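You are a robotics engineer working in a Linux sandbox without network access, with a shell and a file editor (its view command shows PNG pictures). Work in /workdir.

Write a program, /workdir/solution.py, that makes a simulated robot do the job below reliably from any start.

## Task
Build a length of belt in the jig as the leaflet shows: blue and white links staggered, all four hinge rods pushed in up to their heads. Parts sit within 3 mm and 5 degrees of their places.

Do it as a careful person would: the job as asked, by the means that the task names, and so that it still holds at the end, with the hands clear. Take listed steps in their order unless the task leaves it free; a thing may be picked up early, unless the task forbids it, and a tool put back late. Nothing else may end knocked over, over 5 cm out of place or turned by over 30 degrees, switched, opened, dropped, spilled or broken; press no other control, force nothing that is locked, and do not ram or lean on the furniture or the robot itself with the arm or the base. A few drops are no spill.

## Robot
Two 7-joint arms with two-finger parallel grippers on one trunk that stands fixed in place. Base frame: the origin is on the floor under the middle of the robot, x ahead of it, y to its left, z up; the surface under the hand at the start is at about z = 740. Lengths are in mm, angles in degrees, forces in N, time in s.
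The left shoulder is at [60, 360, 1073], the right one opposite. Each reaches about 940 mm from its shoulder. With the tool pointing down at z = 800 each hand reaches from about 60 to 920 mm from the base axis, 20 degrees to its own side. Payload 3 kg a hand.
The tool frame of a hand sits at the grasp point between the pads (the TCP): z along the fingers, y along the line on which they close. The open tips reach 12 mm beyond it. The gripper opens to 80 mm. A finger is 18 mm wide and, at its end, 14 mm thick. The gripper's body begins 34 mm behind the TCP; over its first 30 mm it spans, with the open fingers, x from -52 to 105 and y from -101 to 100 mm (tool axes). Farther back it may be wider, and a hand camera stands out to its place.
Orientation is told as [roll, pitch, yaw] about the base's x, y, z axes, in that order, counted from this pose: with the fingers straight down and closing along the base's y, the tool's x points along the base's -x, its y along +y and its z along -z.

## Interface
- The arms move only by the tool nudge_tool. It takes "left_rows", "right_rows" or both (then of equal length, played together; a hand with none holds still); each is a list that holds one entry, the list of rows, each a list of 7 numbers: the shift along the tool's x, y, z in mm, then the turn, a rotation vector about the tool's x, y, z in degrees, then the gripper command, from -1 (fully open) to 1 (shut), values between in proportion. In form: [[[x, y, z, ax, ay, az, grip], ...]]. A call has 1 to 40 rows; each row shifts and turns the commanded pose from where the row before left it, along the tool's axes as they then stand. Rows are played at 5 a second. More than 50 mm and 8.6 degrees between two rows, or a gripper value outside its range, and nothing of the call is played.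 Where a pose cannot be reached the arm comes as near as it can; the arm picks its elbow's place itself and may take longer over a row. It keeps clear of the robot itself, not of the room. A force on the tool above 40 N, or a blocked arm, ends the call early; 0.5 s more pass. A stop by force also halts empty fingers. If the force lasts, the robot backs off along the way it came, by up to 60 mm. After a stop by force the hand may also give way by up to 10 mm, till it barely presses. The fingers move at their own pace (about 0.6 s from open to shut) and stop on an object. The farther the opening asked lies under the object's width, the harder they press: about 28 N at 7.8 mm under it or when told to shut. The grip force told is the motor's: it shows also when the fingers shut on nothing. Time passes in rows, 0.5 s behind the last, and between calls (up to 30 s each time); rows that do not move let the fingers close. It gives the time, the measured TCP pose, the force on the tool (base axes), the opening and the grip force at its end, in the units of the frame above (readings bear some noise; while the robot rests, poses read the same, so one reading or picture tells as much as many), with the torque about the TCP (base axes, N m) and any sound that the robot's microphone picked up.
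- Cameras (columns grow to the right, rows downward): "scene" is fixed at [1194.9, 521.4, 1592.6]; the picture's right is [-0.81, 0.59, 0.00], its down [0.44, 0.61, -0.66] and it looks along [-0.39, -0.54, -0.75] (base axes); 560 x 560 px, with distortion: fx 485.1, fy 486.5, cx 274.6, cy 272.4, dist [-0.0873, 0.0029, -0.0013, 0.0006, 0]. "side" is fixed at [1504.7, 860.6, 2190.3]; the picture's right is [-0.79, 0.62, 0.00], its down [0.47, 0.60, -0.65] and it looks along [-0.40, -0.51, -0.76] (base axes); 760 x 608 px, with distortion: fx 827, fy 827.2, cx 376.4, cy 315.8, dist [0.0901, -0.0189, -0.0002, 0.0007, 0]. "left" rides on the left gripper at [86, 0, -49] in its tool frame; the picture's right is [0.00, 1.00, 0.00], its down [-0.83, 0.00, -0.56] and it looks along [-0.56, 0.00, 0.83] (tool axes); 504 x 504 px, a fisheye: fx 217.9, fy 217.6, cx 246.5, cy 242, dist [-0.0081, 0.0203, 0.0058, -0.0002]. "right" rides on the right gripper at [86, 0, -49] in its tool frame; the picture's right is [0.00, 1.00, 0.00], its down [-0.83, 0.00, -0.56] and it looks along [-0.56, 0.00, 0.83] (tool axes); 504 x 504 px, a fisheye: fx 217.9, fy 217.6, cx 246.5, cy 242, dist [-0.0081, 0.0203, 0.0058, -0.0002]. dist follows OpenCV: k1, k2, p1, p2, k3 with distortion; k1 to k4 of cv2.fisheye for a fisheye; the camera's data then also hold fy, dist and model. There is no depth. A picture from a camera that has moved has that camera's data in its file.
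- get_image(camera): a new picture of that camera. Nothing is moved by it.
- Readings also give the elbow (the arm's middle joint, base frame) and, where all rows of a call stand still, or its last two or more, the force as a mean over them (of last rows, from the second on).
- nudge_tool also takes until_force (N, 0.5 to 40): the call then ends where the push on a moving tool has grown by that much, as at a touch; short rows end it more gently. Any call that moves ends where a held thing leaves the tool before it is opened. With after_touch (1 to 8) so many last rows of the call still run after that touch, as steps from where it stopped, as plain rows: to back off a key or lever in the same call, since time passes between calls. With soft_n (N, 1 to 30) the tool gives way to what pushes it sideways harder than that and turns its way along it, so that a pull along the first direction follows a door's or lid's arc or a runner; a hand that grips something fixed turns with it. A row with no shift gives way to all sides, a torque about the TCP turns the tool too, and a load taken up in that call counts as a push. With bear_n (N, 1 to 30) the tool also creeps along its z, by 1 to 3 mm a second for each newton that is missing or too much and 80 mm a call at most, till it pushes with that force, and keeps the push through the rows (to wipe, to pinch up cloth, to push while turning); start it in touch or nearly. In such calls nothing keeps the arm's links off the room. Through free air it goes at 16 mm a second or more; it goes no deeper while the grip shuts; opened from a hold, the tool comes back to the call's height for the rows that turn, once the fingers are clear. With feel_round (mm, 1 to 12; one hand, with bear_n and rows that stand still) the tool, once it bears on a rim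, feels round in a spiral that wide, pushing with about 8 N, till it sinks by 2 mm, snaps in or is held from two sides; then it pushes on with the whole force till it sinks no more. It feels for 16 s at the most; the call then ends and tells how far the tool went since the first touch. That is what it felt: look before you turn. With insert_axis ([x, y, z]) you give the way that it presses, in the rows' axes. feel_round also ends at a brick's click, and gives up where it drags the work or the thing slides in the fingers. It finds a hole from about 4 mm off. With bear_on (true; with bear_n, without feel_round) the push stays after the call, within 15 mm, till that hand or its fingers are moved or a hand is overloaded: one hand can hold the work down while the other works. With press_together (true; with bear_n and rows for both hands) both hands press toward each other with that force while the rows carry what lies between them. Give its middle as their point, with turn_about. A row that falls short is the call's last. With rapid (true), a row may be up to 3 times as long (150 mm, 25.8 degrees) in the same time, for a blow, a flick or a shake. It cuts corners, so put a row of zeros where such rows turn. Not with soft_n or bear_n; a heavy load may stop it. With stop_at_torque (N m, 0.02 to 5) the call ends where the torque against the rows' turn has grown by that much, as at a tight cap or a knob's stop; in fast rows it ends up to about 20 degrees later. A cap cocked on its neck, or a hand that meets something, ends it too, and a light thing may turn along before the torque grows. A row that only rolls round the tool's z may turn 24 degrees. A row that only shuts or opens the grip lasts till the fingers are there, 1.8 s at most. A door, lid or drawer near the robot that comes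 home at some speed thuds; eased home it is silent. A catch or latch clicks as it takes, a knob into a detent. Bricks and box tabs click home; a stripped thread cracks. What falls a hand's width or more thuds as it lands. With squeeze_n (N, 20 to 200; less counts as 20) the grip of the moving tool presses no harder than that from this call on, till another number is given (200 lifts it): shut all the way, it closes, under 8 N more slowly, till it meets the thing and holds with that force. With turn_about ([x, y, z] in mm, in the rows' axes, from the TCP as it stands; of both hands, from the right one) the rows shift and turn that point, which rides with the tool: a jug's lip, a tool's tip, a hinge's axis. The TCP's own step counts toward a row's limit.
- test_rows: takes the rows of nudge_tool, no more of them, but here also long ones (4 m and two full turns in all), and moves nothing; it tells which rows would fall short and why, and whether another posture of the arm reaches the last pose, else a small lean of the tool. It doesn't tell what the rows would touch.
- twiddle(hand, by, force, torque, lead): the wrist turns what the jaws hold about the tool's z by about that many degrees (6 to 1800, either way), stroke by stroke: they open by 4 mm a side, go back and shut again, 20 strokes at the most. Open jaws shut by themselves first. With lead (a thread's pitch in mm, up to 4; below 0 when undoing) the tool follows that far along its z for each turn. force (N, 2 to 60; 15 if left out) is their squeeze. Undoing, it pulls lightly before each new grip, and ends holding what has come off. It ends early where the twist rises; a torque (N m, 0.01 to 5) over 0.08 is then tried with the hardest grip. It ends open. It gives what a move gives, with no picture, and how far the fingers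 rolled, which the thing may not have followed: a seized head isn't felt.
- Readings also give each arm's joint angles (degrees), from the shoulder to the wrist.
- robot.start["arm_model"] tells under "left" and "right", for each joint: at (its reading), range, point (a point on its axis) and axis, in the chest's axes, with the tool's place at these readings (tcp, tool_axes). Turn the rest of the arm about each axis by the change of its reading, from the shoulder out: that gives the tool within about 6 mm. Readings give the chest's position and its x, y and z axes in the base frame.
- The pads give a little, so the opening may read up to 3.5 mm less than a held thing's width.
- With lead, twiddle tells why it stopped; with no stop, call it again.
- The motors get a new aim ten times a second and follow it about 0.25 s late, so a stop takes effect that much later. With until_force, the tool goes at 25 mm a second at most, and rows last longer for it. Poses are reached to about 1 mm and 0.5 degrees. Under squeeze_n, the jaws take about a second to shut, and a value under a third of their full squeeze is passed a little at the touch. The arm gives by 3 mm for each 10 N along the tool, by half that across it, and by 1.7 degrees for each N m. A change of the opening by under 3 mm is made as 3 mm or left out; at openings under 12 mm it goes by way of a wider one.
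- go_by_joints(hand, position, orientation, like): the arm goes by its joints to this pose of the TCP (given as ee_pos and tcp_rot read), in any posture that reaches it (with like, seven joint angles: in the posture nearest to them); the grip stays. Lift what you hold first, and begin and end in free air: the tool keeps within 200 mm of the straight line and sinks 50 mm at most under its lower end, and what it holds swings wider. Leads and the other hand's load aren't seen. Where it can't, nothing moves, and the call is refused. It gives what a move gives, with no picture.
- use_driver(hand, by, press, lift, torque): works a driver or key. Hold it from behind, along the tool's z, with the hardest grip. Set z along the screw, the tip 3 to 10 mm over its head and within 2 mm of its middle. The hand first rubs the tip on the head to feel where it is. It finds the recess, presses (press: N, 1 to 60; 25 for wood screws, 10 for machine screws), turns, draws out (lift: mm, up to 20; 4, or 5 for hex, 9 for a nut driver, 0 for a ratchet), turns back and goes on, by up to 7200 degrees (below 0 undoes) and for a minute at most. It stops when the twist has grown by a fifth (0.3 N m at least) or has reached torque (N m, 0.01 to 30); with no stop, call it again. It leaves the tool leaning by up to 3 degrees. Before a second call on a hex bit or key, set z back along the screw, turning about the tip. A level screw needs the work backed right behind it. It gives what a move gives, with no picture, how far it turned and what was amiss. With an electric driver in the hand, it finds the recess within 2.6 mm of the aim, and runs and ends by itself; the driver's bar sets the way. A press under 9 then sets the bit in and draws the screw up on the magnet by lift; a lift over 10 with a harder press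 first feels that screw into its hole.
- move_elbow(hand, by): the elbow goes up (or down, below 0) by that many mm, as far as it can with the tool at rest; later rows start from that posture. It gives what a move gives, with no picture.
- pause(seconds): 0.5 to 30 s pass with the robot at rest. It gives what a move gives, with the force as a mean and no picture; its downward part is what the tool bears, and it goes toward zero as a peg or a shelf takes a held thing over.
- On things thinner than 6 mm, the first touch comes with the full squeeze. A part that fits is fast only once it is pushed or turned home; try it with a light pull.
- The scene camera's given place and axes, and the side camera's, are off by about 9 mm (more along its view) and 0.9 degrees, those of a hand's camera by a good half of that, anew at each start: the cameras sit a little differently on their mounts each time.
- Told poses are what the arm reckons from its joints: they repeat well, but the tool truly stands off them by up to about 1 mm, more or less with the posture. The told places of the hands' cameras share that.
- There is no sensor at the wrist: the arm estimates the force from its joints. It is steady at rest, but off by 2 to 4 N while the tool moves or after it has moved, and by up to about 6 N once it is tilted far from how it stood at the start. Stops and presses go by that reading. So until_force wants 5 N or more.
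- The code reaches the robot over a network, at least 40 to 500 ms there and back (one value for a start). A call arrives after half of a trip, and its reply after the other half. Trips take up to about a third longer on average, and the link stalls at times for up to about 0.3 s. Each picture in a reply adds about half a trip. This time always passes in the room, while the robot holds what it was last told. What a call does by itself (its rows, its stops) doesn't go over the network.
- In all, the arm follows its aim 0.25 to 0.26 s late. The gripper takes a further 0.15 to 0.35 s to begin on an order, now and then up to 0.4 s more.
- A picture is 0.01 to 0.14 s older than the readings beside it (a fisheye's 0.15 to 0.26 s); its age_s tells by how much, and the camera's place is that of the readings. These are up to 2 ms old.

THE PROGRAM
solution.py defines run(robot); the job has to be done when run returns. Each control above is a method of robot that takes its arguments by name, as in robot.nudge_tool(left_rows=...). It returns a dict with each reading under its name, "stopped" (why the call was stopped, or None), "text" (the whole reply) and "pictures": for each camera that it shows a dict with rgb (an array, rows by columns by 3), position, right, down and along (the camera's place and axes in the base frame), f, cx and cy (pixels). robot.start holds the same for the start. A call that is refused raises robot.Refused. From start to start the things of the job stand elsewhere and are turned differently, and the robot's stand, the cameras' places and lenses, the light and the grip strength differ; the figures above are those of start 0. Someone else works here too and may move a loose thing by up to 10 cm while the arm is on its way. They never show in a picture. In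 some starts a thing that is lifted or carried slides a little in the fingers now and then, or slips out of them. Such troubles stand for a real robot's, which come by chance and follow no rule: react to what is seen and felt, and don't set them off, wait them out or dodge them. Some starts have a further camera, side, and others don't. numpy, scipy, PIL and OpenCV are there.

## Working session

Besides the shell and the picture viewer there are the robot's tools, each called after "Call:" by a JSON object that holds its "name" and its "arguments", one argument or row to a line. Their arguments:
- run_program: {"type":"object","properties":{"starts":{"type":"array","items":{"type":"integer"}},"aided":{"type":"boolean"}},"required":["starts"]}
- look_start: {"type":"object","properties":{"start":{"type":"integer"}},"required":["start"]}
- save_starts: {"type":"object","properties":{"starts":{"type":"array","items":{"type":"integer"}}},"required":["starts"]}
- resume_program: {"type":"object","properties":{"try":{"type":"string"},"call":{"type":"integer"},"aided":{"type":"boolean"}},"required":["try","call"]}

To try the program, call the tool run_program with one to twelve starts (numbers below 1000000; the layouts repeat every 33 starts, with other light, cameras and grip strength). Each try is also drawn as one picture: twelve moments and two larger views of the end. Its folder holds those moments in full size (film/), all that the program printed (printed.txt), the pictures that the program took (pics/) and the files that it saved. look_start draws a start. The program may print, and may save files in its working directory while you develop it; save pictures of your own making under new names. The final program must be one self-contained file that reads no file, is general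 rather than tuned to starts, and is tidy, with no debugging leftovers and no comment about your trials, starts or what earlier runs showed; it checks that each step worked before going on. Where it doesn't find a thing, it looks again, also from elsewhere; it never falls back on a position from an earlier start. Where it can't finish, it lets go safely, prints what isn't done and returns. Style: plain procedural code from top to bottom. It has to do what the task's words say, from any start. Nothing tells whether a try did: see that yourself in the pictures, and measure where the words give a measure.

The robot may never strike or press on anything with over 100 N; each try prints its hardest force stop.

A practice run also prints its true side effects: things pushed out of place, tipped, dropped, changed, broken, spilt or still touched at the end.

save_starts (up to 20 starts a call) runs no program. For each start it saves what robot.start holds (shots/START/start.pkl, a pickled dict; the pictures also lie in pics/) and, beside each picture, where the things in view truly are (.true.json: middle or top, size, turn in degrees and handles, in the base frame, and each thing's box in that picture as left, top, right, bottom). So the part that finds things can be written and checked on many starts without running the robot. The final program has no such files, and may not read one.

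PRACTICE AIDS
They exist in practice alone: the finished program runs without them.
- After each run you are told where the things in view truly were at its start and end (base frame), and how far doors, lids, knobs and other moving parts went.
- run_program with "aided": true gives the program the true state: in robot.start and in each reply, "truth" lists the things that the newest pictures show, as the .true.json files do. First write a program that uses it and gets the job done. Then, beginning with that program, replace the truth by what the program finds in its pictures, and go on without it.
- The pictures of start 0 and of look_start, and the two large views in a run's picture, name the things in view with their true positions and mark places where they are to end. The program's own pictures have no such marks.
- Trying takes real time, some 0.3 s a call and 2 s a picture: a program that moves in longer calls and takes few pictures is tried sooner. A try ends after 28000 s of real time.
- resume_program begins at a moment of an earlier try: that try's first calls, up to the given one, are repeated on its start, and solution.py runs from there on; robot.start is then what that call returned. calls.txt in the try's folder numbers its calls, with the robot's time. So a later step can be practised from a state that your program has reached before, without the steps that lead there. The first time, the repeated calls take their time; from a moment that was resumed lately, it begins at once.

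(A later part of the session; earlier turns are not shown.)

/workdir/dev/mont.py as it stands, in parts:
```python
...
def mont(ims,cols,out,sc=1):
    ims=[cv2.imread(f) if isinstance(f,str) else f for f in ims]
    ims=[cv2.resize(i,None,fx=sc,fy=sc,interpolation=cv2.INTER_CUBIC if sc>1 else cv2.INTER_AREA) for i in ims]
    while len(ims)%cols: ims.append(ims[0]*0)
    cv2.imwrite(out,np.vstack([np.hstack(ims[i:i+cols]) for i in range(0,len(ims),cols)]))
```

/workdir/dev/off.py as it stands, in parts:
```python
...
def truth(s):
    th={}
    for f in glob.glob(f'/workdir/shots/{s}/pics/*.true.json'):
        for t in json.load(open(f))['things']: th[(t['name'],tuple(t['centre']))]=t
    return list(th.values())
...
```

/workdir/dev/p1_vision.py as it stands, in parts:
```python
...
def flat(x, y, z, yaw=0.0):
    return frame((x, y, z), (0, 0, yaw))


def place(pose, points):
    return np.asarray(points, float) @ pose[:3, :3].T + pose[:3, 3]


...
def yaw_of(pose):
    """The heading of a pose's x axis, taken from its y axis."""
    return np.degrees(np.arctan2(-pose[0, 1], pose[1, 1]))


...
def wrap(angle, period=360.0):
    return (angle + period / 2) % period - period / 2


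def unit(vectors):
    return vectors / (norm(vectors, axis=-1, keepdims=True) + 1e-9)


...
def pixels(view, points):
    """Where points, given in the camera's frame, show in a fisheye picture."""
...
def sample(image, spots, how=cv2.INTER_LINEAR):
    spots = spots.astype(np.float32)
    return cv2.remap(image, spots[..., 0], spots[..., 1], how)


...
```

```bash
cd /workdir; ls -la . dev; cat dev/p1_vision.py
```

```text
.:
total 40
drwxr-xr-x  8 agent agent 4096 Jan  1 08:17 .
drwxr-xr-x 22 root  root  4096 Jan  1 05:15 ..
drwxr-xr-x  2 agent agent 4096 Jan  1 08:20 dev
drwxr-xr-x  2 agent agent 4096 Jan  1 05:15 pics
drwxr-xr-x  8 agent agent 4096 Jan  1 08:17 runs
drwxr-xr-x 35 agent agent 4096 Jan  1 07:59 shots
-rw-r--r--  1 agent agent 2185 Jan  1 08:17 solution.py
drwxr-xr-x  3 agent agent 4096 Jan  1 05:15 start0
drwxr-xr-x  2 agent agent 4096 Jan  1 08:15 v

dev:
total 68
drwxr-xr-x 2 agent agent  4096 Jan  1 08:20 .
drwxr-xr-x 8 agent agent  4096 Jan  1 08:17 ..
-rw-r--r-- 1 agent agent  1652 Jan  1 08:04 base.py
-rw-r--r-- 1 agent agent  8353 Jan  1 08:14 fit.py
-rw-r--r-- 1 agent agent  1571 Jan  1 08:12 geo.py
-rw-r--r-- 1 agent agent 10814 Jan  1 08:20 layouts.pkl
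-rw-r--r-- 1 agent agent   377 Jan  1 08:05 mont.py
-rw-r--r-- 1 agent agent  1322 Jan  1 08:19 off.py
-rw-r--r-- 1 agent agent 17637 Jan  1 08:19 p1_vision.py
"""Builds a length of modular belt in its jig: eight links, row by row, then four hinge rods.

Everything is located by fitting edge models of the parts to the pictures of the hand cameras.
Poses are 4 x 4 matrices in the base frame (mm, degrees).  The jig's frame has its origin in the
middle of its floor, x towards the side where the rods go in and y from the first row to the last.
"""
import itertools

import cv2
import numpy as np
from numpy.linalg import inv, norm
from scipy.spatial import ConvexHull
from scipy.spatial.transform import Rotation

HANDS = ("left", "right")
TABLE = 740.0                       # height of the bench top
JIG_HEIGHT = 30.0                   # the jig's floor above the bench
PITCH = 38.0                        # from one row of the belt to the next
CELLS = {"blue": 4, "white": 2}     # knuckles on each side of a link
ROD_TIP = 156.0                     # from the middle of a rod's head to its tip
ROD_HOME = 82.6                     # x of the middle of a head that lies against the belt
ROD_REST = 19.0                     # a rod's axis above the bench, on the rest

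# The leaflet's steps: colour, x and y of each link, then y of each hinge.
LINK_PLACES = [("blue", -25, -57), ("white", 50, -57), ("white", -50, -19), ("blue", 25, -19),
               ("blue", -25, 19), ("white", 50, 19), ("white", -50, 57), ("blue", 25, 57)]
HINGES = [-38, 0, 38, 76]


# ---------------------------------------------------------------- poses

def frame(shift=(0, 0, 0), turn=(0, 0, 0)):
    """The pose given by a shift and a rotation vector."""
    pose = np.eye(4)
    pose[:3, :3] = Rotation.from_rotvec(np.array(turn, float), degrees=True).as_matrix()
    pose[:3, 3] = shift
    return pose


def flat(x, y, z, yaw=0.0):
    return frame((x, y, z), (0, 0, yaw))


def place(pose, points):
    return np.asarray(points, float) @ pose[:3, :3].T + pose[:3, 3]


def turn_of(pose):
    return Rotation.from_matrix(pose[:3, :3]).as_rotvec(degrees=True)


def yaw_of(pose):
    """The heading of a pose's x axis, taken from its y axis."""
    return np.degrees(np.arctan2(-pose[0, 1], pose[1, 1]))


def tilt_of(pose):
    return np.degrees(np.arccos(np.clip(pose[2, 2], -1, 1)))


def wrap(angle, period=360.0):
    return (angle + period / 2) % period - period / 2


def unit(vectors):
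    return vectors / (norm(vectors, axis=-1, keepdims=True) + 1e-9)


# ---------------------------------------------------------------- shapes of the things

def box(x0, x1, y0, y1, z0, z1):
    return np.array(list(itertools.product((x0, x1), (y0, y1), (z0, z1))), float)


def planes_of(solids):
    """The bounding planes of convex solids, repeated so that each solid has equally many."""
    planes = []
    for corners in solids:
        faces = ConvexHull(corners).equations
        planes.append(faces[np.unique(np.round(faces, 3) + 0.0, axis=0, return_index=True)[1]])
    most = max(map(len, planes))
    return np.array([faces[np.arange(most) % len(faces)] for faces in planes])


def heights(planes, points):
    """How far each point lies outside each plane of each solid."""
    return np.tensordot(points, planes[..., :3], (-1, -1)) + planes[..., 3]


def make_shape(solids, lines=(), plain=(), step=2.5):
    """Samples the edges of convex solids and of lines drawn on them.

    A line is (from, to, the face's normal, shade); shade -1 means that it is darker on its left.
    The plain solids only hide what is behind them.
    """
    planes = planes_of(list(solids) + list(plain))
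    edges = []
    for corners in solids:
        hull = ConvexHull(corners)
        for face, others in enumerate(hull.neighbors):
            for k, other in enumerate(others):
                n1, n2 = hull.equations[[face, other], :3]
                if other > face and n1 @ n2 < 0.9999:
                    edges.append((*corners[np.delete(hull.simplices[face], k)], n1, n2, 0))
    edges += [(np.array(a, float), np.array(b, float), n, n, shade) for a, b, n, shade in lines]
    samples = []
    for a, b, n1, n2, shade in edges:
        count = max(1, round(norm(b - a) / step))
        samples += [[*(a + t * (b - a)), *unit(b - a), *n1, *n2, shade] for t in (np.arange(count) + 0.5) / count]
    samples = np.array(samples)
    points, n1, n2 = samples[:, :3], samples[:, 6:9], samples[:, 9:12]
    bend = (n1 * n2).sum(1, keepdims=True)
    drawn = bend[:, 0] > 0.9999
    seam = np.zeros(len(points), bool)
    for a, b in ((n1, n2), (n2, n1)):
        seam |= (heights(planes, points + 0.3 * (a - unit(b - bend * a))).max(2) < -0.01).any(1)
    keep = drawn | ~seam
    return {"planes": planes, "points": points[keep], "along": samples[keep, 3:6], "n1": n1[keep], "n2": n2[keep],
            "shade": samples[keep, 12], "sharp": (drawn | (bend[:, 0] < 0.9))[keep]}


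def link_shape(cells):
    """A link: x along its rib, the origin in the middle of its underside."""
    half = 12.5 * cells - 0.45
    solids = [box(-half, half, -11.33, 11.33, 0, 14), box(2.9 - half, half - 2.9, -2.75, 2.75, 14, 27.4)]
    arc = np.radians(np.linspace(-90, 90, 10))
    knuckle = [(11.33, 0), (11.33, 14), *zip(19 + 6.9 * np.cos(arc), 7 + 7 * np.sin(arc))]
    squares = []
    for side in (-1, 1):
        for end in half - 25 * np.arange(cells):
            solids.append(np.array([(side * x, side * y, z) for x in (end - 11.6, end) for y, z in knuckle]))
        for x in 12.5 * (np.arange(2 * cells) - cells + 0.5):
            corners = [(x + 2.5 * i, 7.4 * side + 2.4 * j, 14) for i, j in ((-1, -1), (1, -1), (1, 1), (-1, 1))]
            squares += [(corners[k - 1], corners[k], (0, 0, 1), -1) for k in range(4)]
    return make_shape(solids, squares)


def jig_shape():
    def rail(x0, x1, y0, y1):
        return np.vstack([box(x0, x1, y0, y1, 0, 5.6), box(x0 + 2, x1 - 2, y0 + 2, y1 - 2, 6, 9)])

    x, y, up = 75.6, 83.6, (0, 0, 1)
    rails = [rail(-x - 12, -x, -y, y), rail(-x, x, -y - 12, -y), rail(-x, x - 12, y, y + 12)]
    posts = [rail(x, x + 10, row - 6, row + 6) for row in PITCH * (np.arange(4) - 1.5)]
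    return make_shape(rails + posts, plain=[box(-x - 10, x + 10, -y - 10, y + 10, -JIG_HEIGHT, -1)], step=3)


def rod_shape():
    """A rod: the origin in the middle of its head, the tip towards -x."""
    def ring(x, radius):
        return [(x, radius * np.cos(a), radius * np.sin(a)) for a in np.arange(16) * np.pi / 8 + 0.01]

    return make_shape([np.array(ring(-7.7, 6.05) + ring(7.7, 6.05)), np.array(ring(-7.7, 3.03) + ring(-150, 3.03)),
                       np.array(ring(-150, 3.03) + ring(-155.6, 0.9))], step=2)


def leaflet_shape():
    """The leaflet's stand: the origin in the middle of its front foot, the face rising towards +y."""
    normal = (0, -0.891, 0.454)
    corners = [(-210, 0, 1), (210, 0, 1), (210, 135, 265), (-210, 135, 265)]
    outline = [(corners[k - 1], corners[k], normal, 0) for k in range(4)]
    stand = np.array(corners + [(-210, 193, 0), (210, 193, 0)], float)
    return make_shape([], outline, [stand - (0, -1, 1)], step=6)


SHAPES = {"blue": link_shape(4), "white": link_shape(2), "jig": jig_shape(), "rod": rod_shape(),
          "leaflet": leaflet_shape()}


def gripper_planes(opening):
    """What the gripper hides from its own camera, in the tool's frame."""
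    gap = opening / 2
    solids = [box(-30, 14, -102, 102, -100, -31.5)]
    for side in (-1, 1):
        solids.append(box(-10.5, 10.5, side * (gap - 1.5), side * (gap + 15.5), -10.5, 13))
        solids.append(np.vstack([box(-11, 11, side * (gap + 6), side * (gap + 16), -9, -7),
                                 box(-13, 13, side * (gap + 10), side * (gap + 30), -36, -22)]))
    return planes_of(solids)


# ---------------------------------------------------------------- pictures

def pixels(view, points):
    """Where points, given in the camera's frame, show in a fisheye picture."""
    radius = np.hypot(points[..., 0], points[..., 1]) + 1e-9
    angle = np.arctan2(radius, points[..., 2])
    scale = angle * np.polyval([*view["dist"][3::-1], 1], angle * angle) / radius
    return np.stack([view["f"] * scale * points[..., 0] + view["cx"],
                     view["fy"] * scale * points[..., 1] + view["cy"]], -1)


def in_picture(view, spots):
    rows, columns = view["image"].shape[:2]
    return ((np.hypot(spots[..., 0] - view["cx"], spots[..., 1] - view["cy"]) < 0.48 * columns)
            & (spots.min(-1) > 4) & (spots.max(-1) < rows - 5))


def sample(image, spots, how=cv2.INTER_LINEAR):
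    spots = spots.astype(np.float32)
    return cv2.remap(image, spots[..., 0], spots[..., 1], how)


def hidden(planes, points, eye, grow=0.0):
    """Which of the points the solids hide from the eye."""
    start = heights(planes, points) - grow
    slope = heights(planes, eye) - grow - start
    cross = -start / np.where(abs(slope) < 1e-9, 1e-9, slope)
    enter = np.maximum(np.where(slope < 0, cross, 0).max(-1), 0)
    leave = np.minimum(np.where(slope >= 0, cross, 1).min(-1), 1)
    return (leave > enter).any(-1)


def in_sight(view, points, others=()):
    """Which points are in the picture, and hidden neither by the gripper nor by the other things."""
    seen = in_picture(view, pixels(view, place(inv(view["eye"]), points)))
    screens = [(view["gripper"], view["tool"])] + [(SHAPES[kind]["planes"], pose) for kind, pose in others]
    for planes, pose in screens:
        back = inv(pose)
        seen[seen] = ~hidden(planes, place(back, points[seen]), place(back, view["eye"][:3, 3]), 0.3)
    return seen


def visible_edges(view, kind, pose, others=()):
    shape = SHAPES[kind]
    eye = place(inv(pose), view["eye"][:3, 3])
    sight = unit(eye - shape["points"])
    a, b = (sight * shape["n1"]).sum(1), (sight * shape["n2"]).sum(1)
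    index = np.flatnonzero(np.where(shape["sharp"], np.maximum(a, b) > 0.05, a * b < 0))
    index = index[~hidden(shape["planes"], shape["points"][index], eye, -0.15)]
    return index[in_sight(view, place(pose, shape["points"][index]), others)]


def edges_in_picture(view, kind, pose, index):
    """Edge samples: their places in the camera's frame, pixels, normals and foreshortening."""
    relative = inv(view["eye"]) @ pose
    points = place(relative, SHAPES[kind]["points"][index])
    spots = pixels(view, points)
    tangents = pixels(view, points + 0.1 * SHAPES[kind]["along"][index] @ relative[:3, :3].T) - spots
    stretch = norm(tangents, axis=1) * norm(points, axis=1) / (0.1 * view["f"])
    return points, spots, unit(tangents)[:, ::-1] * (1, -1), stretch


def match_edges(view, kind, pose, index, reach):
    """Looks up to reach pixels across each edge sample for the edge in the picture.

    Gives the offsets, their weights, and the offsets' gradients for a small move of the thing
    in its own frame and in the camera's.
    """
    points, spots, normals, stretch = edges_in_picture(view, kind, pose, index)
    steps = np.arange(-reach - 1, reach + 1.01, 0.5)
    across = spots[:, None] + steps[:, None] * normals[:, None]
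    tangents = (normals[:, ::-1] * (1, -1))[:, None]
    profile = sum(sample(view["image"], across + k * tangents, cv2.INTER_CUBIC) for k in (-1, 0, 1)) / 3
    change = profile[:, 2:] - profile[:, :-2]
    strength = norm(change, axis=2) * (SHAPES[kind]["shade"][index, None] * change.sum(2) >= 0)
    inner, steps = strength[:, 1:-1], steps[2:-2]
    peaks = (inner >= strength[:, :-2]) & (inner > strength[:, 2:])
    merit = peaks * np.minimum(inner, 40 + 0.2 * inner) * np.exp(-0.5 * (steps / (0.6 * reach)) ** 2)
    best, each = merit.argmax(1), np.arange(len(index))
    a, b, c = (strength[each, best + k] for k in range(3))
    offsets = steps[best] + 0.5 * np.clip(0.5 * (a - c) / np.minimum(a - 2 * b + c, -1e-6), -1, 1)
    weights = np.clip((b - 4) / 14, 0, 1) * (merit.max(1) > 0) * np.minimum(2 * stretch, 1)
    pull = np.stack([((pixels(view, points + 0.01 * axis) - spots) * normals).sum(1) / 0.01 for axis in np.eye(3)], 1)
    own = pull @ (inv(view["eye"]) @ pose)[:3, :3]
    by_thing = np.hstack([own, np.radians(np.cross(SHAPES[kind]["points"][index], own))])
    by_camera = np.hstack([pull, np.radians(np.cross(points, pull))])
    return offsets, weights, by_thing, by_camera


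def trust(offsets, weights, reach):
    return weights ** 2 / (1 + (offsets / (0.25 * reach)) ** 2) ** 2


LEVEL = (5, 5, 0.01, 0.01, 0.01, 5)     # how freely a thing that stands level may move in a fit
LOOSE = (5, 5, 5, 5, 5, 5)


def fit(view, kind, pose, freedom=LEVEL, others=(), reaches=(4, 4, 3, 3, 2, 2, 2)):
    """Moves a thing's model onto its edges in the picture; gives the pose and the share of edges that match."""
    moved, stiffness = np.zeros(6), 0.3 / np.array(freedom, float) ** 2
    for turn, reach in enumerate(reaches):
        if turn % 3 == 0:
            index = visible_edges(view, kind, pose, others)
        if len(index) < 25:
            return pose, 0.0
        offsets, weights, slope, _ = match_edges(view, kind, pose, index, reach)
        for repeat in range(2):
            weighted = slope.T * trust(offsets, weights, reach)
            step = np.linalg.solve(weighted @ slope + np.diag(stiffness), weighted @ offsets - stiffness * moved)
            offsets, moved, pose = offsets - slope @ step, moved + step, pose @ frame(step[:3], step[3:])
    return pose, float(np.mean((abs(offsets) < 0.6) * np.minimum(2 * weights, 1)))


def edge_field(view, blur):
    """For each pixel, the direction of the edges about it, as a vector at twice their angle."""
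    if blur not in view["fields"]:
        smooth = cv2.GaussianBlur(view["image"], (0, 0), 0.7)
        gx, gy = (cv2.Sobel(smooth, cv2.CV_32F, k, 1 - k, scale=1 / 8) for k in (1, 0))
        xx, xy, yy = (gx * gx).sum(2), (gx * gy).sum(2), (gy * gy).sum(2)
        field = np.dstack([xx - yy, 2 * xy]) / (xx + yy + 60)[..., None]
        view["fields"][blur] = cv2.GaussianBlur(field, (0, 0), blur)
    return view["fields"][blur]


def search(views, kind, poses, radius, step, blur=1.0, others=()):
    """Tries the poses, each shifted over a level grid; gives the best shift of each, best first."""
    ticks = step * np.arange(-round(radius / step), round(radius / step) + 1)
    shifts = np.array([(x, y, 0) for x in ticks for y in ticks])
    found = []
    for pose in poses:
        total, count = np.zeros(len(shifts)), 10
        for view in views:
            index = visible_edges(view, kind, pose, others)
            index = index[::1 + len(index) // 250]
            if len(index):
                points, _, normals, _ = edges_in_picture(view, kind, pose, index)
                doubled = np.stack([normals[:, 0] ** 2 - normals[:, 1] ** 2, 2 * normals.prod(1)], 1)
                spots = pixels(view, (points + (shifts @ view["eye"][:3, :3])[:, None]).astype(np.float32))
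                total += (sample(edge_field(view, blur), spots) * doubled).sum((1, 2))
                count += len(index)
        found.append((total.max() / count, frame(shifts[total.argmax()]) @ pose))
    return sorted(found, key=lambda entry: -entry[0])


# ---------------------------------------------------------------- the bench from above

MAP_STEP = 2.0
MAP = np.stack(np.meshgrid(np.arange(200, 1060, MAP_STEP), np.arange(-720, 720, MAP_STEP), indexing="ij"), -1)


def from_above(view, height, others=()):
    """The picture laid out on a level plane, its colours balanced on the bench; and where it shows that plane."""
    points = np.dstack([MAP, np.full(MAP.shape[:2], height)])
    seen = in_sight(view, points[::4, ::4], others) & (norm(points[::4, ::4] - view["eye"][:3, 3], axis=2) < 700)
    seen = cv2.resize(seen.astype(np.uint8), MAP.shape[1::-1], interpolation=cv2.INTER_NEAREST) > 0
    colours = sample(view["image"], pixels(view, place(inv(view["eye"]), points))) + 4
    grey = colours[seen & (colours.min(2) > 0.65 * colours.max(2))]
    if len(grey):
        colours = colours / np.median(grey, axis=0)
    return colours.astype(np.float32), seen


def patches(mask, least, most):
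    """The map's points of each connected patch whose area lies between least and most."""
    count, labels, stats, _ = cv2.connectedComponentsWithStats(mask.astype(np.uint8))
    return [MAP[labels == k] for k in range(1, count) if least <= stats[k, cv2.CC_STAT_AREA] * MAP_STEP ** 2 <= most]


def find_jig(views):
    """The green plate with rails on three sides and posts on the fourth."""
    found = []
    for view in views:
        colours, seen = from_above(view, TABLE + JIG_HEIGHT)
        green = seen & (colours[..., 1] > 1.15 * colours[..., 0]) & (colours[..., 1] > 1.05 * colours[..., 2])
        green = cv2.morphologyEx(green.astype(np.uint8), cv2.MORPH_OPEN, np.ones((9, 9), np.uint8))
        for points in patches(green, 12000, 45000):
            (x, y), sides, angle = cv2.minAreaRect(points.astype(np.float32))
            if max(sides) < 260:
                poses = [flat(x, y, TABLE + JIG_HEIGHT, angle + quarter + a)
                         for quarter in (0, 90, 180, 270) for a in (-4, -2, 0, 2, 4)]
                for _, pose in search([view], "jig", poses, 24, 2)[:6]:
                    found.append(fit(view, "jig", pose, (5, 5, 3, 0.3, 0.3, 5)))
    return max(found, key=lambda entry: entry[1], default=(None, 0.0))


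def find_leaflet(views, jig):
    """The leaflet stands behind the jig and faces it."""
    poses = [flat(*place(jig, (0, 240, 0))[:2], TABLE, yaw_of(jig) + a) for a in range(-30, 31, 2)]
    _, pose = search(views, "leaflet", poses, 130, 6, 2.5)[0]
    score, pose = search(views, "leaflet", [pose @ flat(0, 0, 0, a) for a in np.arange(-3, 3.1, 0.5)], 12, 2)[0]
    return pose, score
```

```bash
cd /workdir; cat dev/base.py dev/off.py dev/mont.py; nproc; free -g; python3 -c "import cv2,scipy,numpy;print(cv2.__version__,scipy.__version__,numpy.__version__)"
```

```text
import numpy as np, cv2, pickle, json
from scipy.spatial.transform import Rotation as Rot
R0=np.diag([-1.,1,-1])
def ori(yaw=0,pitch=0,roll=0): return Rot.from_euler('xyz',[roll,pitch,yaw],degrees=True).as_matrix()@R0
class S: pass
def init(robot):
    S.robot=robot; S.last=robot.start; S.grip={'left':-1,'right':-1}; S.shots=[]
def pose(h):
    r=S.last[h+'_tcp_rot']; return np.array(S.last[h+'_ee_pos']),ori(r[2],r[1],r[0])
def rows_to(p0,Ra,p1,Rb,g,step=40,turn=8):
    rv=Rot.from_matrix(Ra.T@Rb).as_rotvec(degrees=True)
    n=max(1,int(np.ceil(max(np.linalg.norm(p1-p0)/step,np.linalg.norm(rv)/turn))))
    rows=[];R=Ra
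    for i in range(n):
        rows.append([*(R.T@(p1-p0)/n),*(rv/n),g]); R=R@Rot.from_rotvec(rv/n,degrees=True).as_matrix()
    return [[float(x) for x in r] for r in rows]
def move(h,p,R=None,g=None,step=40,**kw):
    p0,Ra=pose(h)
    if R is None:R=Ra
    if g is not None:S.grip[h]=g
    rows=rows_to(p0,Ra,np.array(p,float),R,S.grip[h],step)
    for i in range(0,len(rows),40):
        S.last=S.robot.nudge_tool(**{h+'_rows':[rows[i:i+40]]},**kw)
    q,Q=pose(h)
    print('move',h,np.round(p,1),'->',q,'err',np.round(q-p,1),np.round(Rot.from_matrix(Q@R.T).as_rotvec(degrees=True),2),S.last['stopped'],S.last['clock'],list(S.last.get('pictures',{})))
    return S.last
def shot(h,tag=''):
    r=S.robot.get_image(camera=h)
    S.shots.append(dict(tag=tag,hand=h,pic=r['pictures'][h],read={k:v for k,v in r.items() if k!='pictures'},last={k:v for k,v in S.last.items() if k!='pictures'}))
    return r
def dump(): pickle.dump(S.shots,open('shots.pkl','wb'))
CAMP=np.array([86,0,-49.]); CAMZ=np.array([-0.5616,0,0.8274])
import sys,pickle,json,glob,time
from p1_vision import *
from mont import mont
def toolpose(r,h):
    M=np.eye(4); M[:3,:3]=Rotation.from_euler('xyz',r[h+'_tcp_rot'],degrees=True).as_matrix()@np.diag([-1.,1,-1]); M[:3,3]=r[h+'_ee_pos']; return M
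def mkview(p,r,h):
    E=np.eye(4); E[:3,:3]=Rotation.from_matrix(np.array([p['right'],p['down'],p['along']]).T).as_matrix(); E[:3,3]=p['position']
    return dict(p,image=p['rgb'].astype(np.float32),eye=E,tool=toolpose(r,h),gripper=gripper_planes(r[h+'_opening']),fields={},hand=h)
def startviews(s):
    d=pickle.load(open(f'/workdir/shots/{s}/start.pkl','rb')); return [mkview(d['pictures'][h],d,h) for h in HANDS]
def truth(s):
    th={}
    for f in glob.glob(f'/workdir/shots/{s}/pics/*.true.json'):
        for t in json.load(open(f))['things']: th[(t['name'],tuple(t['centre']))]=t
    return list(th.values())
def draw(view,things,sc=2,others=()):
    img=cv2.resize(np.clip(view['image'],0,255).astype(np.uint8),None,fx=sc,fy=sc,interpolation=cv2.INTER_CUBIC)
    for kind,pose in things:
        i=visible_edges(view,kind,pose,others); uv=(pixels(view,place(inv(view['eye'])@pose,SHAPES[kind]['points'][i]))+.5)*sc-.5
        for u in uv: cv2.circle(img,(int(round(u[0]*16)),int(round(u[1]*16))),12,(255,0,0),-1,cv2.LINE_AA,4)
    return img[::-1,::-1,::-1].copy()
import cv2,numpy as np,pickle,sys
def mont(ims,cols,out,sc=1):
    ims=[cv2.imread(f) if isinstance(f,str) else f for f in ims]
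    ims=[cv2.resize(i,None,fx=sc,fy=sc,interpolation=cv2.INTER_CUBIC if sc>1 else cv2.INTER_AREA) for i in ims]
    while len(ims)%cols: ims.append(ims[0]*0)
    cv2.imwrite(out,np.vstack([np.hstack(ims[i:i+cols]) for i in range(0,len(ims),cols)]))
2
               total        used        free      shared  buff/cache   available
Mem:               3           0           3           0           0           3
Swap:              0           0           0
4.12.0 1.16.1 2.3.5
```

View /workdir/start0/pics/000_scene.png

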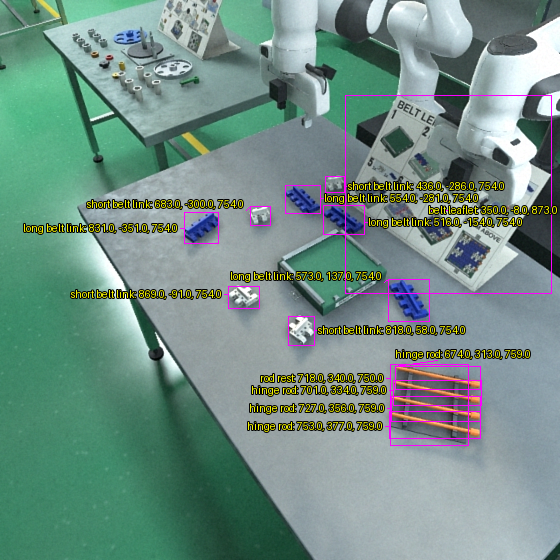

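```bash
cd /workdir; cat solution.py; ls runs runs/006_start33 runs/006_start33/pics v; python3 - <<'E'
import pickle,pprint
d=pickle.load(open('shots/0/start.pkl','rb'))
print(d.keys())
pprint.pprint(d['arm_model'],width=200,compact=True)
print({k:(v if k!='rgb' else v.shape) for k,v in d['pictures']['left'].items()})
E
cat shots/0/pics/000_scene.true.json | head -c 2500
```

```text
import numpy as np, cv2, pickle, json
from scipy.spatial.transform import Rotation as Rot
R0=np.diag([-1.,1,-1])
def ori(yaw=0,pitch=0,roll=0): return Rot.from_euler('xyz',[roll,pitch,yaw],degrees=True).as_matrix()@R0
class S: pass
def init(robot):
    S.robot=robot; S.last=robot.start; S.grip={'left':-1,'right':-1}; S.shots=[]
def pose(h):
    r=S.last[h+'_tcp_rot']; return np.array(S.last[h+'_ee_pos']),ori(r[2],r[1],r[0])
def rows_to(p0,Ra,p1,Rb,g,step=40,turn=8):
    rv=Rot.from_matrix(Ra.T@Rb).as_rotvec(degrees=True)
    n=max(1,int(np.ceil(max(np.linalg.norm(p1-p0)/step,np.linalg.norm(rv)/turn))))
    rows=[];R=Ra
    for i in range(n):
        rows.append([*(R.T@(p1-p0)/n),*(rv/n),g]); R=R@Rot.from_rotvec(rv/n,degrees=True).as_matrix()
    return [[float(x) for x in r] for r in rows]
def move(h,p,R=None,g=None,step=40,**kw):
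    p0,Ra=pose(h)
    if R is None:R=Ra
    if g is not None:S.grip[h]=g
    rows=rows_to(p0,Ra,np.array(p,float),R,S.grip[h],step)
    for i in range(0,len(rows),40):
        S.last=S.robot.nudge_tool(**{h+'_rows':[rows[i:i+40]]},**kw)
    q,Q=pose(h)
    print('move',h,np.round(p,1),'->',q,'err',np.round(q-p,1),np.round(Rot.from_matrix(Q@R.T).as_rotvec(degrees=True),2),S.last['stopped'],S.last['clock'],list(S.last.get('pictures',{})))
    return S.last
def shot(h,tag=''):
    r=S.robot.get_image(camera=h)
    S.shots.append(dict(tag=tag,hand=h,pic=r['pictures'][h],read={k:v for k,v in r.items() if k!='pictures'},last={k:v for k,v in S.last.items() if k!='pictures'}))
    return r
def dump(): pickle.dump(S.shots,open('shots.pkl','wb'))
CAMP=np.array([86,0,-49.]); CAMZ=np.array([-0.5616,0,0.8274])
def both(pl,pr):
    rows={}
    for h,p in(('left',pl),('right',pr)):
        p0,Ra=pose(h); rows[h]=rows_to(p0,Ra,np.array(p,float),ori(0),-1)
    n=max(map(len,rows.values()))+2
    S.last=S.robot.nudge_tool(**{h+'_rows':[r+[[0,0,0,0,0,0,-1]]*(n-len(r))] for h,r in rows.items()})
def run(robot):
    init(robot)
    l,r=pose('left')[0],pose('right')[0]
    both([l[0],l[1],1060],[r[0],r[1],1060])
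    for x,y in((520,330),(740,190)):
        both([x,y,1060],[x,-y,1060]); shot('left','survey'); shot('right','survey')
    dump()
runs:
003_start4
004_start4
005_start4
006_start33
006_start34
006_start35

runs/006_start33:
calls.txt
film
film.png
pics
printed.txt
shots.pkl
solution.py

runs/006_start33/pics:
000_left.json
000_left.png
000_right.json
000_right.png
000_scene.json
000_scene.png
000_side.json
000_side.png
003_left.json
003_left.png
004_right.json
004_right.png
007_left.json
007_left.png
008_right.json
008_right.png

v:
a.png
dict_keys(['stopped', 'text', 'clock', 'left_ee_pos', 'left_tcp_rot', 'left_wrist_force', 'left_wrist_torque', 'left_opening', 'left_grasp_force', 'left_joint angles', 'left_elbow', 'right_ee_pos', 'right_tcp_rot', 'right_wrist_force', 'right_wrist_torque', 'right_opening', 'right_grasp_force', 'right_joint angles', 'right_elbow', 'chest position', 'chest axes', 'pictures', 'arm_model'])
{'left': {'at': [20.98, -6.91, 5.4, 133.99, 0.87, 52.95, 26.02],
          'axis': [[0.0, 0.0, -1.0], [0.358, 0.9337, 0.0], [0.1124, -0.0431, -0.9927], [0.4437, 0.8961, 0.0113], [-0.7178, 0.3477, 0.6032], [0.4355, 0.9002, -0.0008], [0.0012, 0.0003, 1.0]],
          'point': [[60.0, 360.0, 0.0], [60.0, 360.0, 0.0], [24.5, 373.6, 313.7], [97.8, 337.2, 323.6], [417.7, 180.9, 157.7], [417.7, 180.9, 157.7], [496.8, 142.5, 50.6]],
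          'range': [[-164.0, 164.0], [-99.0, 99.0], [-164.0, 164.0], [6.0, 174.0], [-164.0, 164.0], [-33.0, 179.0], [-209.0, 119.0]],
          'slides': [False, False, False, False, False, False, False],
          'tcp': [496.7, 142.5, -49.4],
          'tool_axes': [[-1.0, -0.0035, 0.0012], [-0.0035, 1.0, -0.0003], [-0.0012, -0.0003, -1.0]]},
 'right': {'at': [6.63, 4.08, 4.85, 116.74, -0.37, 59.09, 11.75],
           'axis': [[0.0, 0.0, 1.0], [-0.1154, 0.9933, 0.0], [0.0706, 0.0082, 0.9975], [-0.1987, 0.98, 0.006], [0.8412, 0.1737, -0.5121], [-0.202, 0.9794, 0.0004], [0.0018, 0.0008, -1.0]],
           'point': [[60.0, -360.0, 0.0], [60.0, -360.0, 0.0], [82.3, -357.4, 315.2], [163.0, -341.0, 309.4], [527.5, -266.3, 183.6], [527.5, -266.3, 183.6], [613.8, -248.5, 76.7]],
           'range': [[-164.0, 164.0], [-99.0, 99.0], [-164.0, 164.0], [6.0, 174.0], [-164.0, 164.0], [-33.0, 179.0], [-209.0, 119.0]],
           'slides': [False, False, False, False, False, False, False],
           'tcp': [614.0, -248.4, -23.3],
           'tool_axes': [[-1.0, 0.0017, -0.0017], [0.0017, 1.0, 0.0008], [0.0018, 0.0008, -1.0]]}}
{'position': array([ 411.2,  142.5, 1072. ]), 'right': array([-3.e-03,  1.e+00, -6.e-04]), 'down': array([0.8274, 0.0028, 0.5616]), 'along': array([ 0.5616,  0.0013, -0.8274]), 'f': 217.9, 'cx': 246.5, 'cy': 242.0, 'fy': 217.6, 'dist': array([-0.0081,  0.0203,  0.0058, -0.0002]), 'model': 'fisheye', 'age_s': 0.205, 'rgb': (504, 504, 3)}
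{"time_s": 0.0, "things": [{"name": "long belt link", "centre": [831.0, -351.0, 754.0], "size": [99.0, 52.0, 28.0], "yaw": -167.0, "tilt": 0, "foot_top_z": [740.0, 768.0], "box": [184, 212, 218, 243]}, {"name": "short belt link", "centre": [869.0, -91.0, 754.0], "size": [49.0, 52.0, 28.0], "yaw": -85.0, "tilt": 0, "foot_top_z": [740.0, 768.0], "box": [228, 286, 259, 308]}, {"name": "long belt link", "centre": [516.0, -154.0, 754.0], "size": [99.0, 52.0, 28.0], "yaw": 93.0, "tilt": 0, "foot_top_z": [740.0, 768.0], "box": [323, 205, 364, 234]}, {"name": "short belt link", "centre": [683.0, -300.0, 754.0], "size": [49.0, 52.0, 28.0], "yaw": -15.0, "tilt": 0, "foot_top_z": [740.0, 768.0], "box": [250, 206, 270, 225]}, {"name": "long belt link", "centre": [554.0, -281.0, 754.0], "size": [99.0, 52.0, 28.0], "yaw": 85.0, "tilt": 0, "foot_top_z": [740.0, 768.0], "box": [285, 185, 320, 213]}, {"name": "short belt link", "centre": [436.0, -286.0, 754.0], "size": [49.0, 52.0, 28.0], "yaw": 163.0, "tilt": 0, "foot_top_z": [740.0, 768.0], "box": [325, 176, 344, 192]}, {"name": "long belt link", "centre": [573.0, 137.0, 754.0], "size": [99.0, 52.0, 28.0], "yaw": 70.0, "tilt": 0, "foot_top_z": [740.0, 768.0], "box": [388, 279, 429, 321]}, {"name": "short belt link", "centre": [818.0, 58.0, 754.0], "size": [49.0, 52.0, 28.0], "yaw": -166.0, "tilt": 0, "foot_top_z": [740.0, 768.0], "box": [288, 316, 314, 345]}, {"name": "hinge rod", "centre": [753.0, 377.0, 759.0], "size": [164.0, 12.0, 12.0], "yaw": 129.0, "tilt": 0, "foot_top_z": [753.0, 765.0], "box": [389, 411, 480, 438]}, {"name": "hinge rod", "centre": [727.0, 356.0, 759.0], "size": [164.0, 12.0, 12.0], "yaw": 129.0, "tilt": 0, "foot_top_z": [753.0, 765.0], "box": [391, 396, 480, 421]}, {"name": "hinge rod", "centre": [701.0, 334.0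, 759.0], "size": [164.0, 12.0, 12.0], "yaw": 129.0, "tilt": 0, "foot_top_z": [753.0, 765.0], "box": [393, 380, 481, 405]}, {"name": "hinge rod", "centre": [674.0, 313.0, 759.0], "size": [164.0, 12.0, 12.0], "yaw": 129.0, "tilt": 0, "foot_top_z": [753.0, 765.0], "box": [395, 366, 480, 389]}, {"name": "belt leaflet", "centre": [350.0, -8.0, 873.0], "size": [420.0, 193.0, 265.0], "yaw": 94.0, "tilt": 0, "foot_top_z": [740.0, 1005.0], "box": [345, 95, 551, 293]}, {"name": "rod rest", "centre": [718.0, 340.0, 750.0], "size": [140.0, 136.0, 20.0], "yaw": 129.0, "tilt": 0, "foot_top_z": [740.0, 760.0], "box": [390, 364, 468, 445]}]}
```

```bash
cd /workdir/dev; rm -f ../v/*.png; cat > t_leaf.py <<'E'
from off import *
L=pickle.load(open('layouts.pkl','rb'))
ims=[]
for s in range(33):
    d=pickle.load(open(f'/workdir/shots/{s}/start.pkl','rb'))
    t=[t for t in truth(s) if 'leaflet' in t['name']][0]
    jig=L[s][0]
    yaw=t['yaw']
    if abs(wrap(yaw-yaw_of(jig)))>90: yaw+=180
    P=flat(*t['centre'][:2],740,yaw)@flat(0,-96.5,0)
    u,v=np.meshgrid(np.linspace(-210,210,252),np.linspace(1,0,178))
    pts=place(P,np.dstack([u,135*v,265*v]))
    n=P[:3,:3]@np.array([0,-0.891,0.454]); c=pts[89,126]
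    best=None
    for k,p in d['pictures'].items():
        E=np.eye(4); E[:3,:3]=np.array([p['right'],p['down'],p['along']]).T; E[:3,3]=p['position']
        q=place(inv(E),pts); dv=p['position']-c
        sc=unit(dv)@n*(p['f']/norm(dv))**2
        if p.get('model')=='fisheye': uv=pixels(p,q)
        else: uv=cv2.projectPoints(q.reshape(-1,3),np.zeros(3),np.zeros(3),np.array([[p['f'],0,p['cx']],[0,p['fy'],p['cy']],[0,0,1]]),np.array(p['dist']))[0].reshape(178,252,2)
        if k=='side': sc*=0.9
        if best is None or sc>best[0]: best=(sc,sample(p['rgb'],uv,cv2.INTER_CUBIC),k)
    im=best[1][...,::-1].copy(); cv2.putText(im,f'{s}{best[2][:2]}',(2,12),0,0.5,(0,0,255),1); ims.append(im)
mont(ims,6,'../v/a.png')
E
python3 t_leaf.py
```

```text
Traceback (most recent call last):
  File "/workdir/dev/t_leaf.py", line 6, in <module>
    t=[t for t in truth(s) if 'leaflet' in t['name']][0]
      ~~~~~~~~~~~~~~~~~~~~~~~~~~~~~~~~~~~~~~~~~~~~~~~^^^
IndexError: list index out of range
```

```bash
cd /workdir/dev; python3 - <<'E'
import re
s=open('t_leaf.py').read()
s=s.replace("    t=[t for t in truth(s) if 'leaflet' in t['name']][0]\n","    t=[t for t in truth(s) if 'leaflet' in t['name']]\n").replace("    yaw=t['yaw']\n    if abs(wrap(yaw-yaw_of(jig)))>90: yaw+=180\n    P=flat(*t['centre'][:2],740,yaw)@flat(0,-96.5,0)\n","""    P=L[s][1]
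    if t:
        t=t[0]; yaw=t['yaw']
        if abs(wrap(yaw-yaw_of(jig)))>90: yaw+=180
        P=flat(*t['centre'][:2],740,yaw)@flat(0,-96.5,0)
    else: print('no truth',s)
""")
open('t_leaf.py','w').write(s)
E
python3 t_leaf.py
```

```text
no truth 1
no truth 5
no truth 10
no truth 11
no truth 13
no truth 14
no truth 19
no truth 20
no truth 22
no truth 27
no truth 28
no truth 30
```

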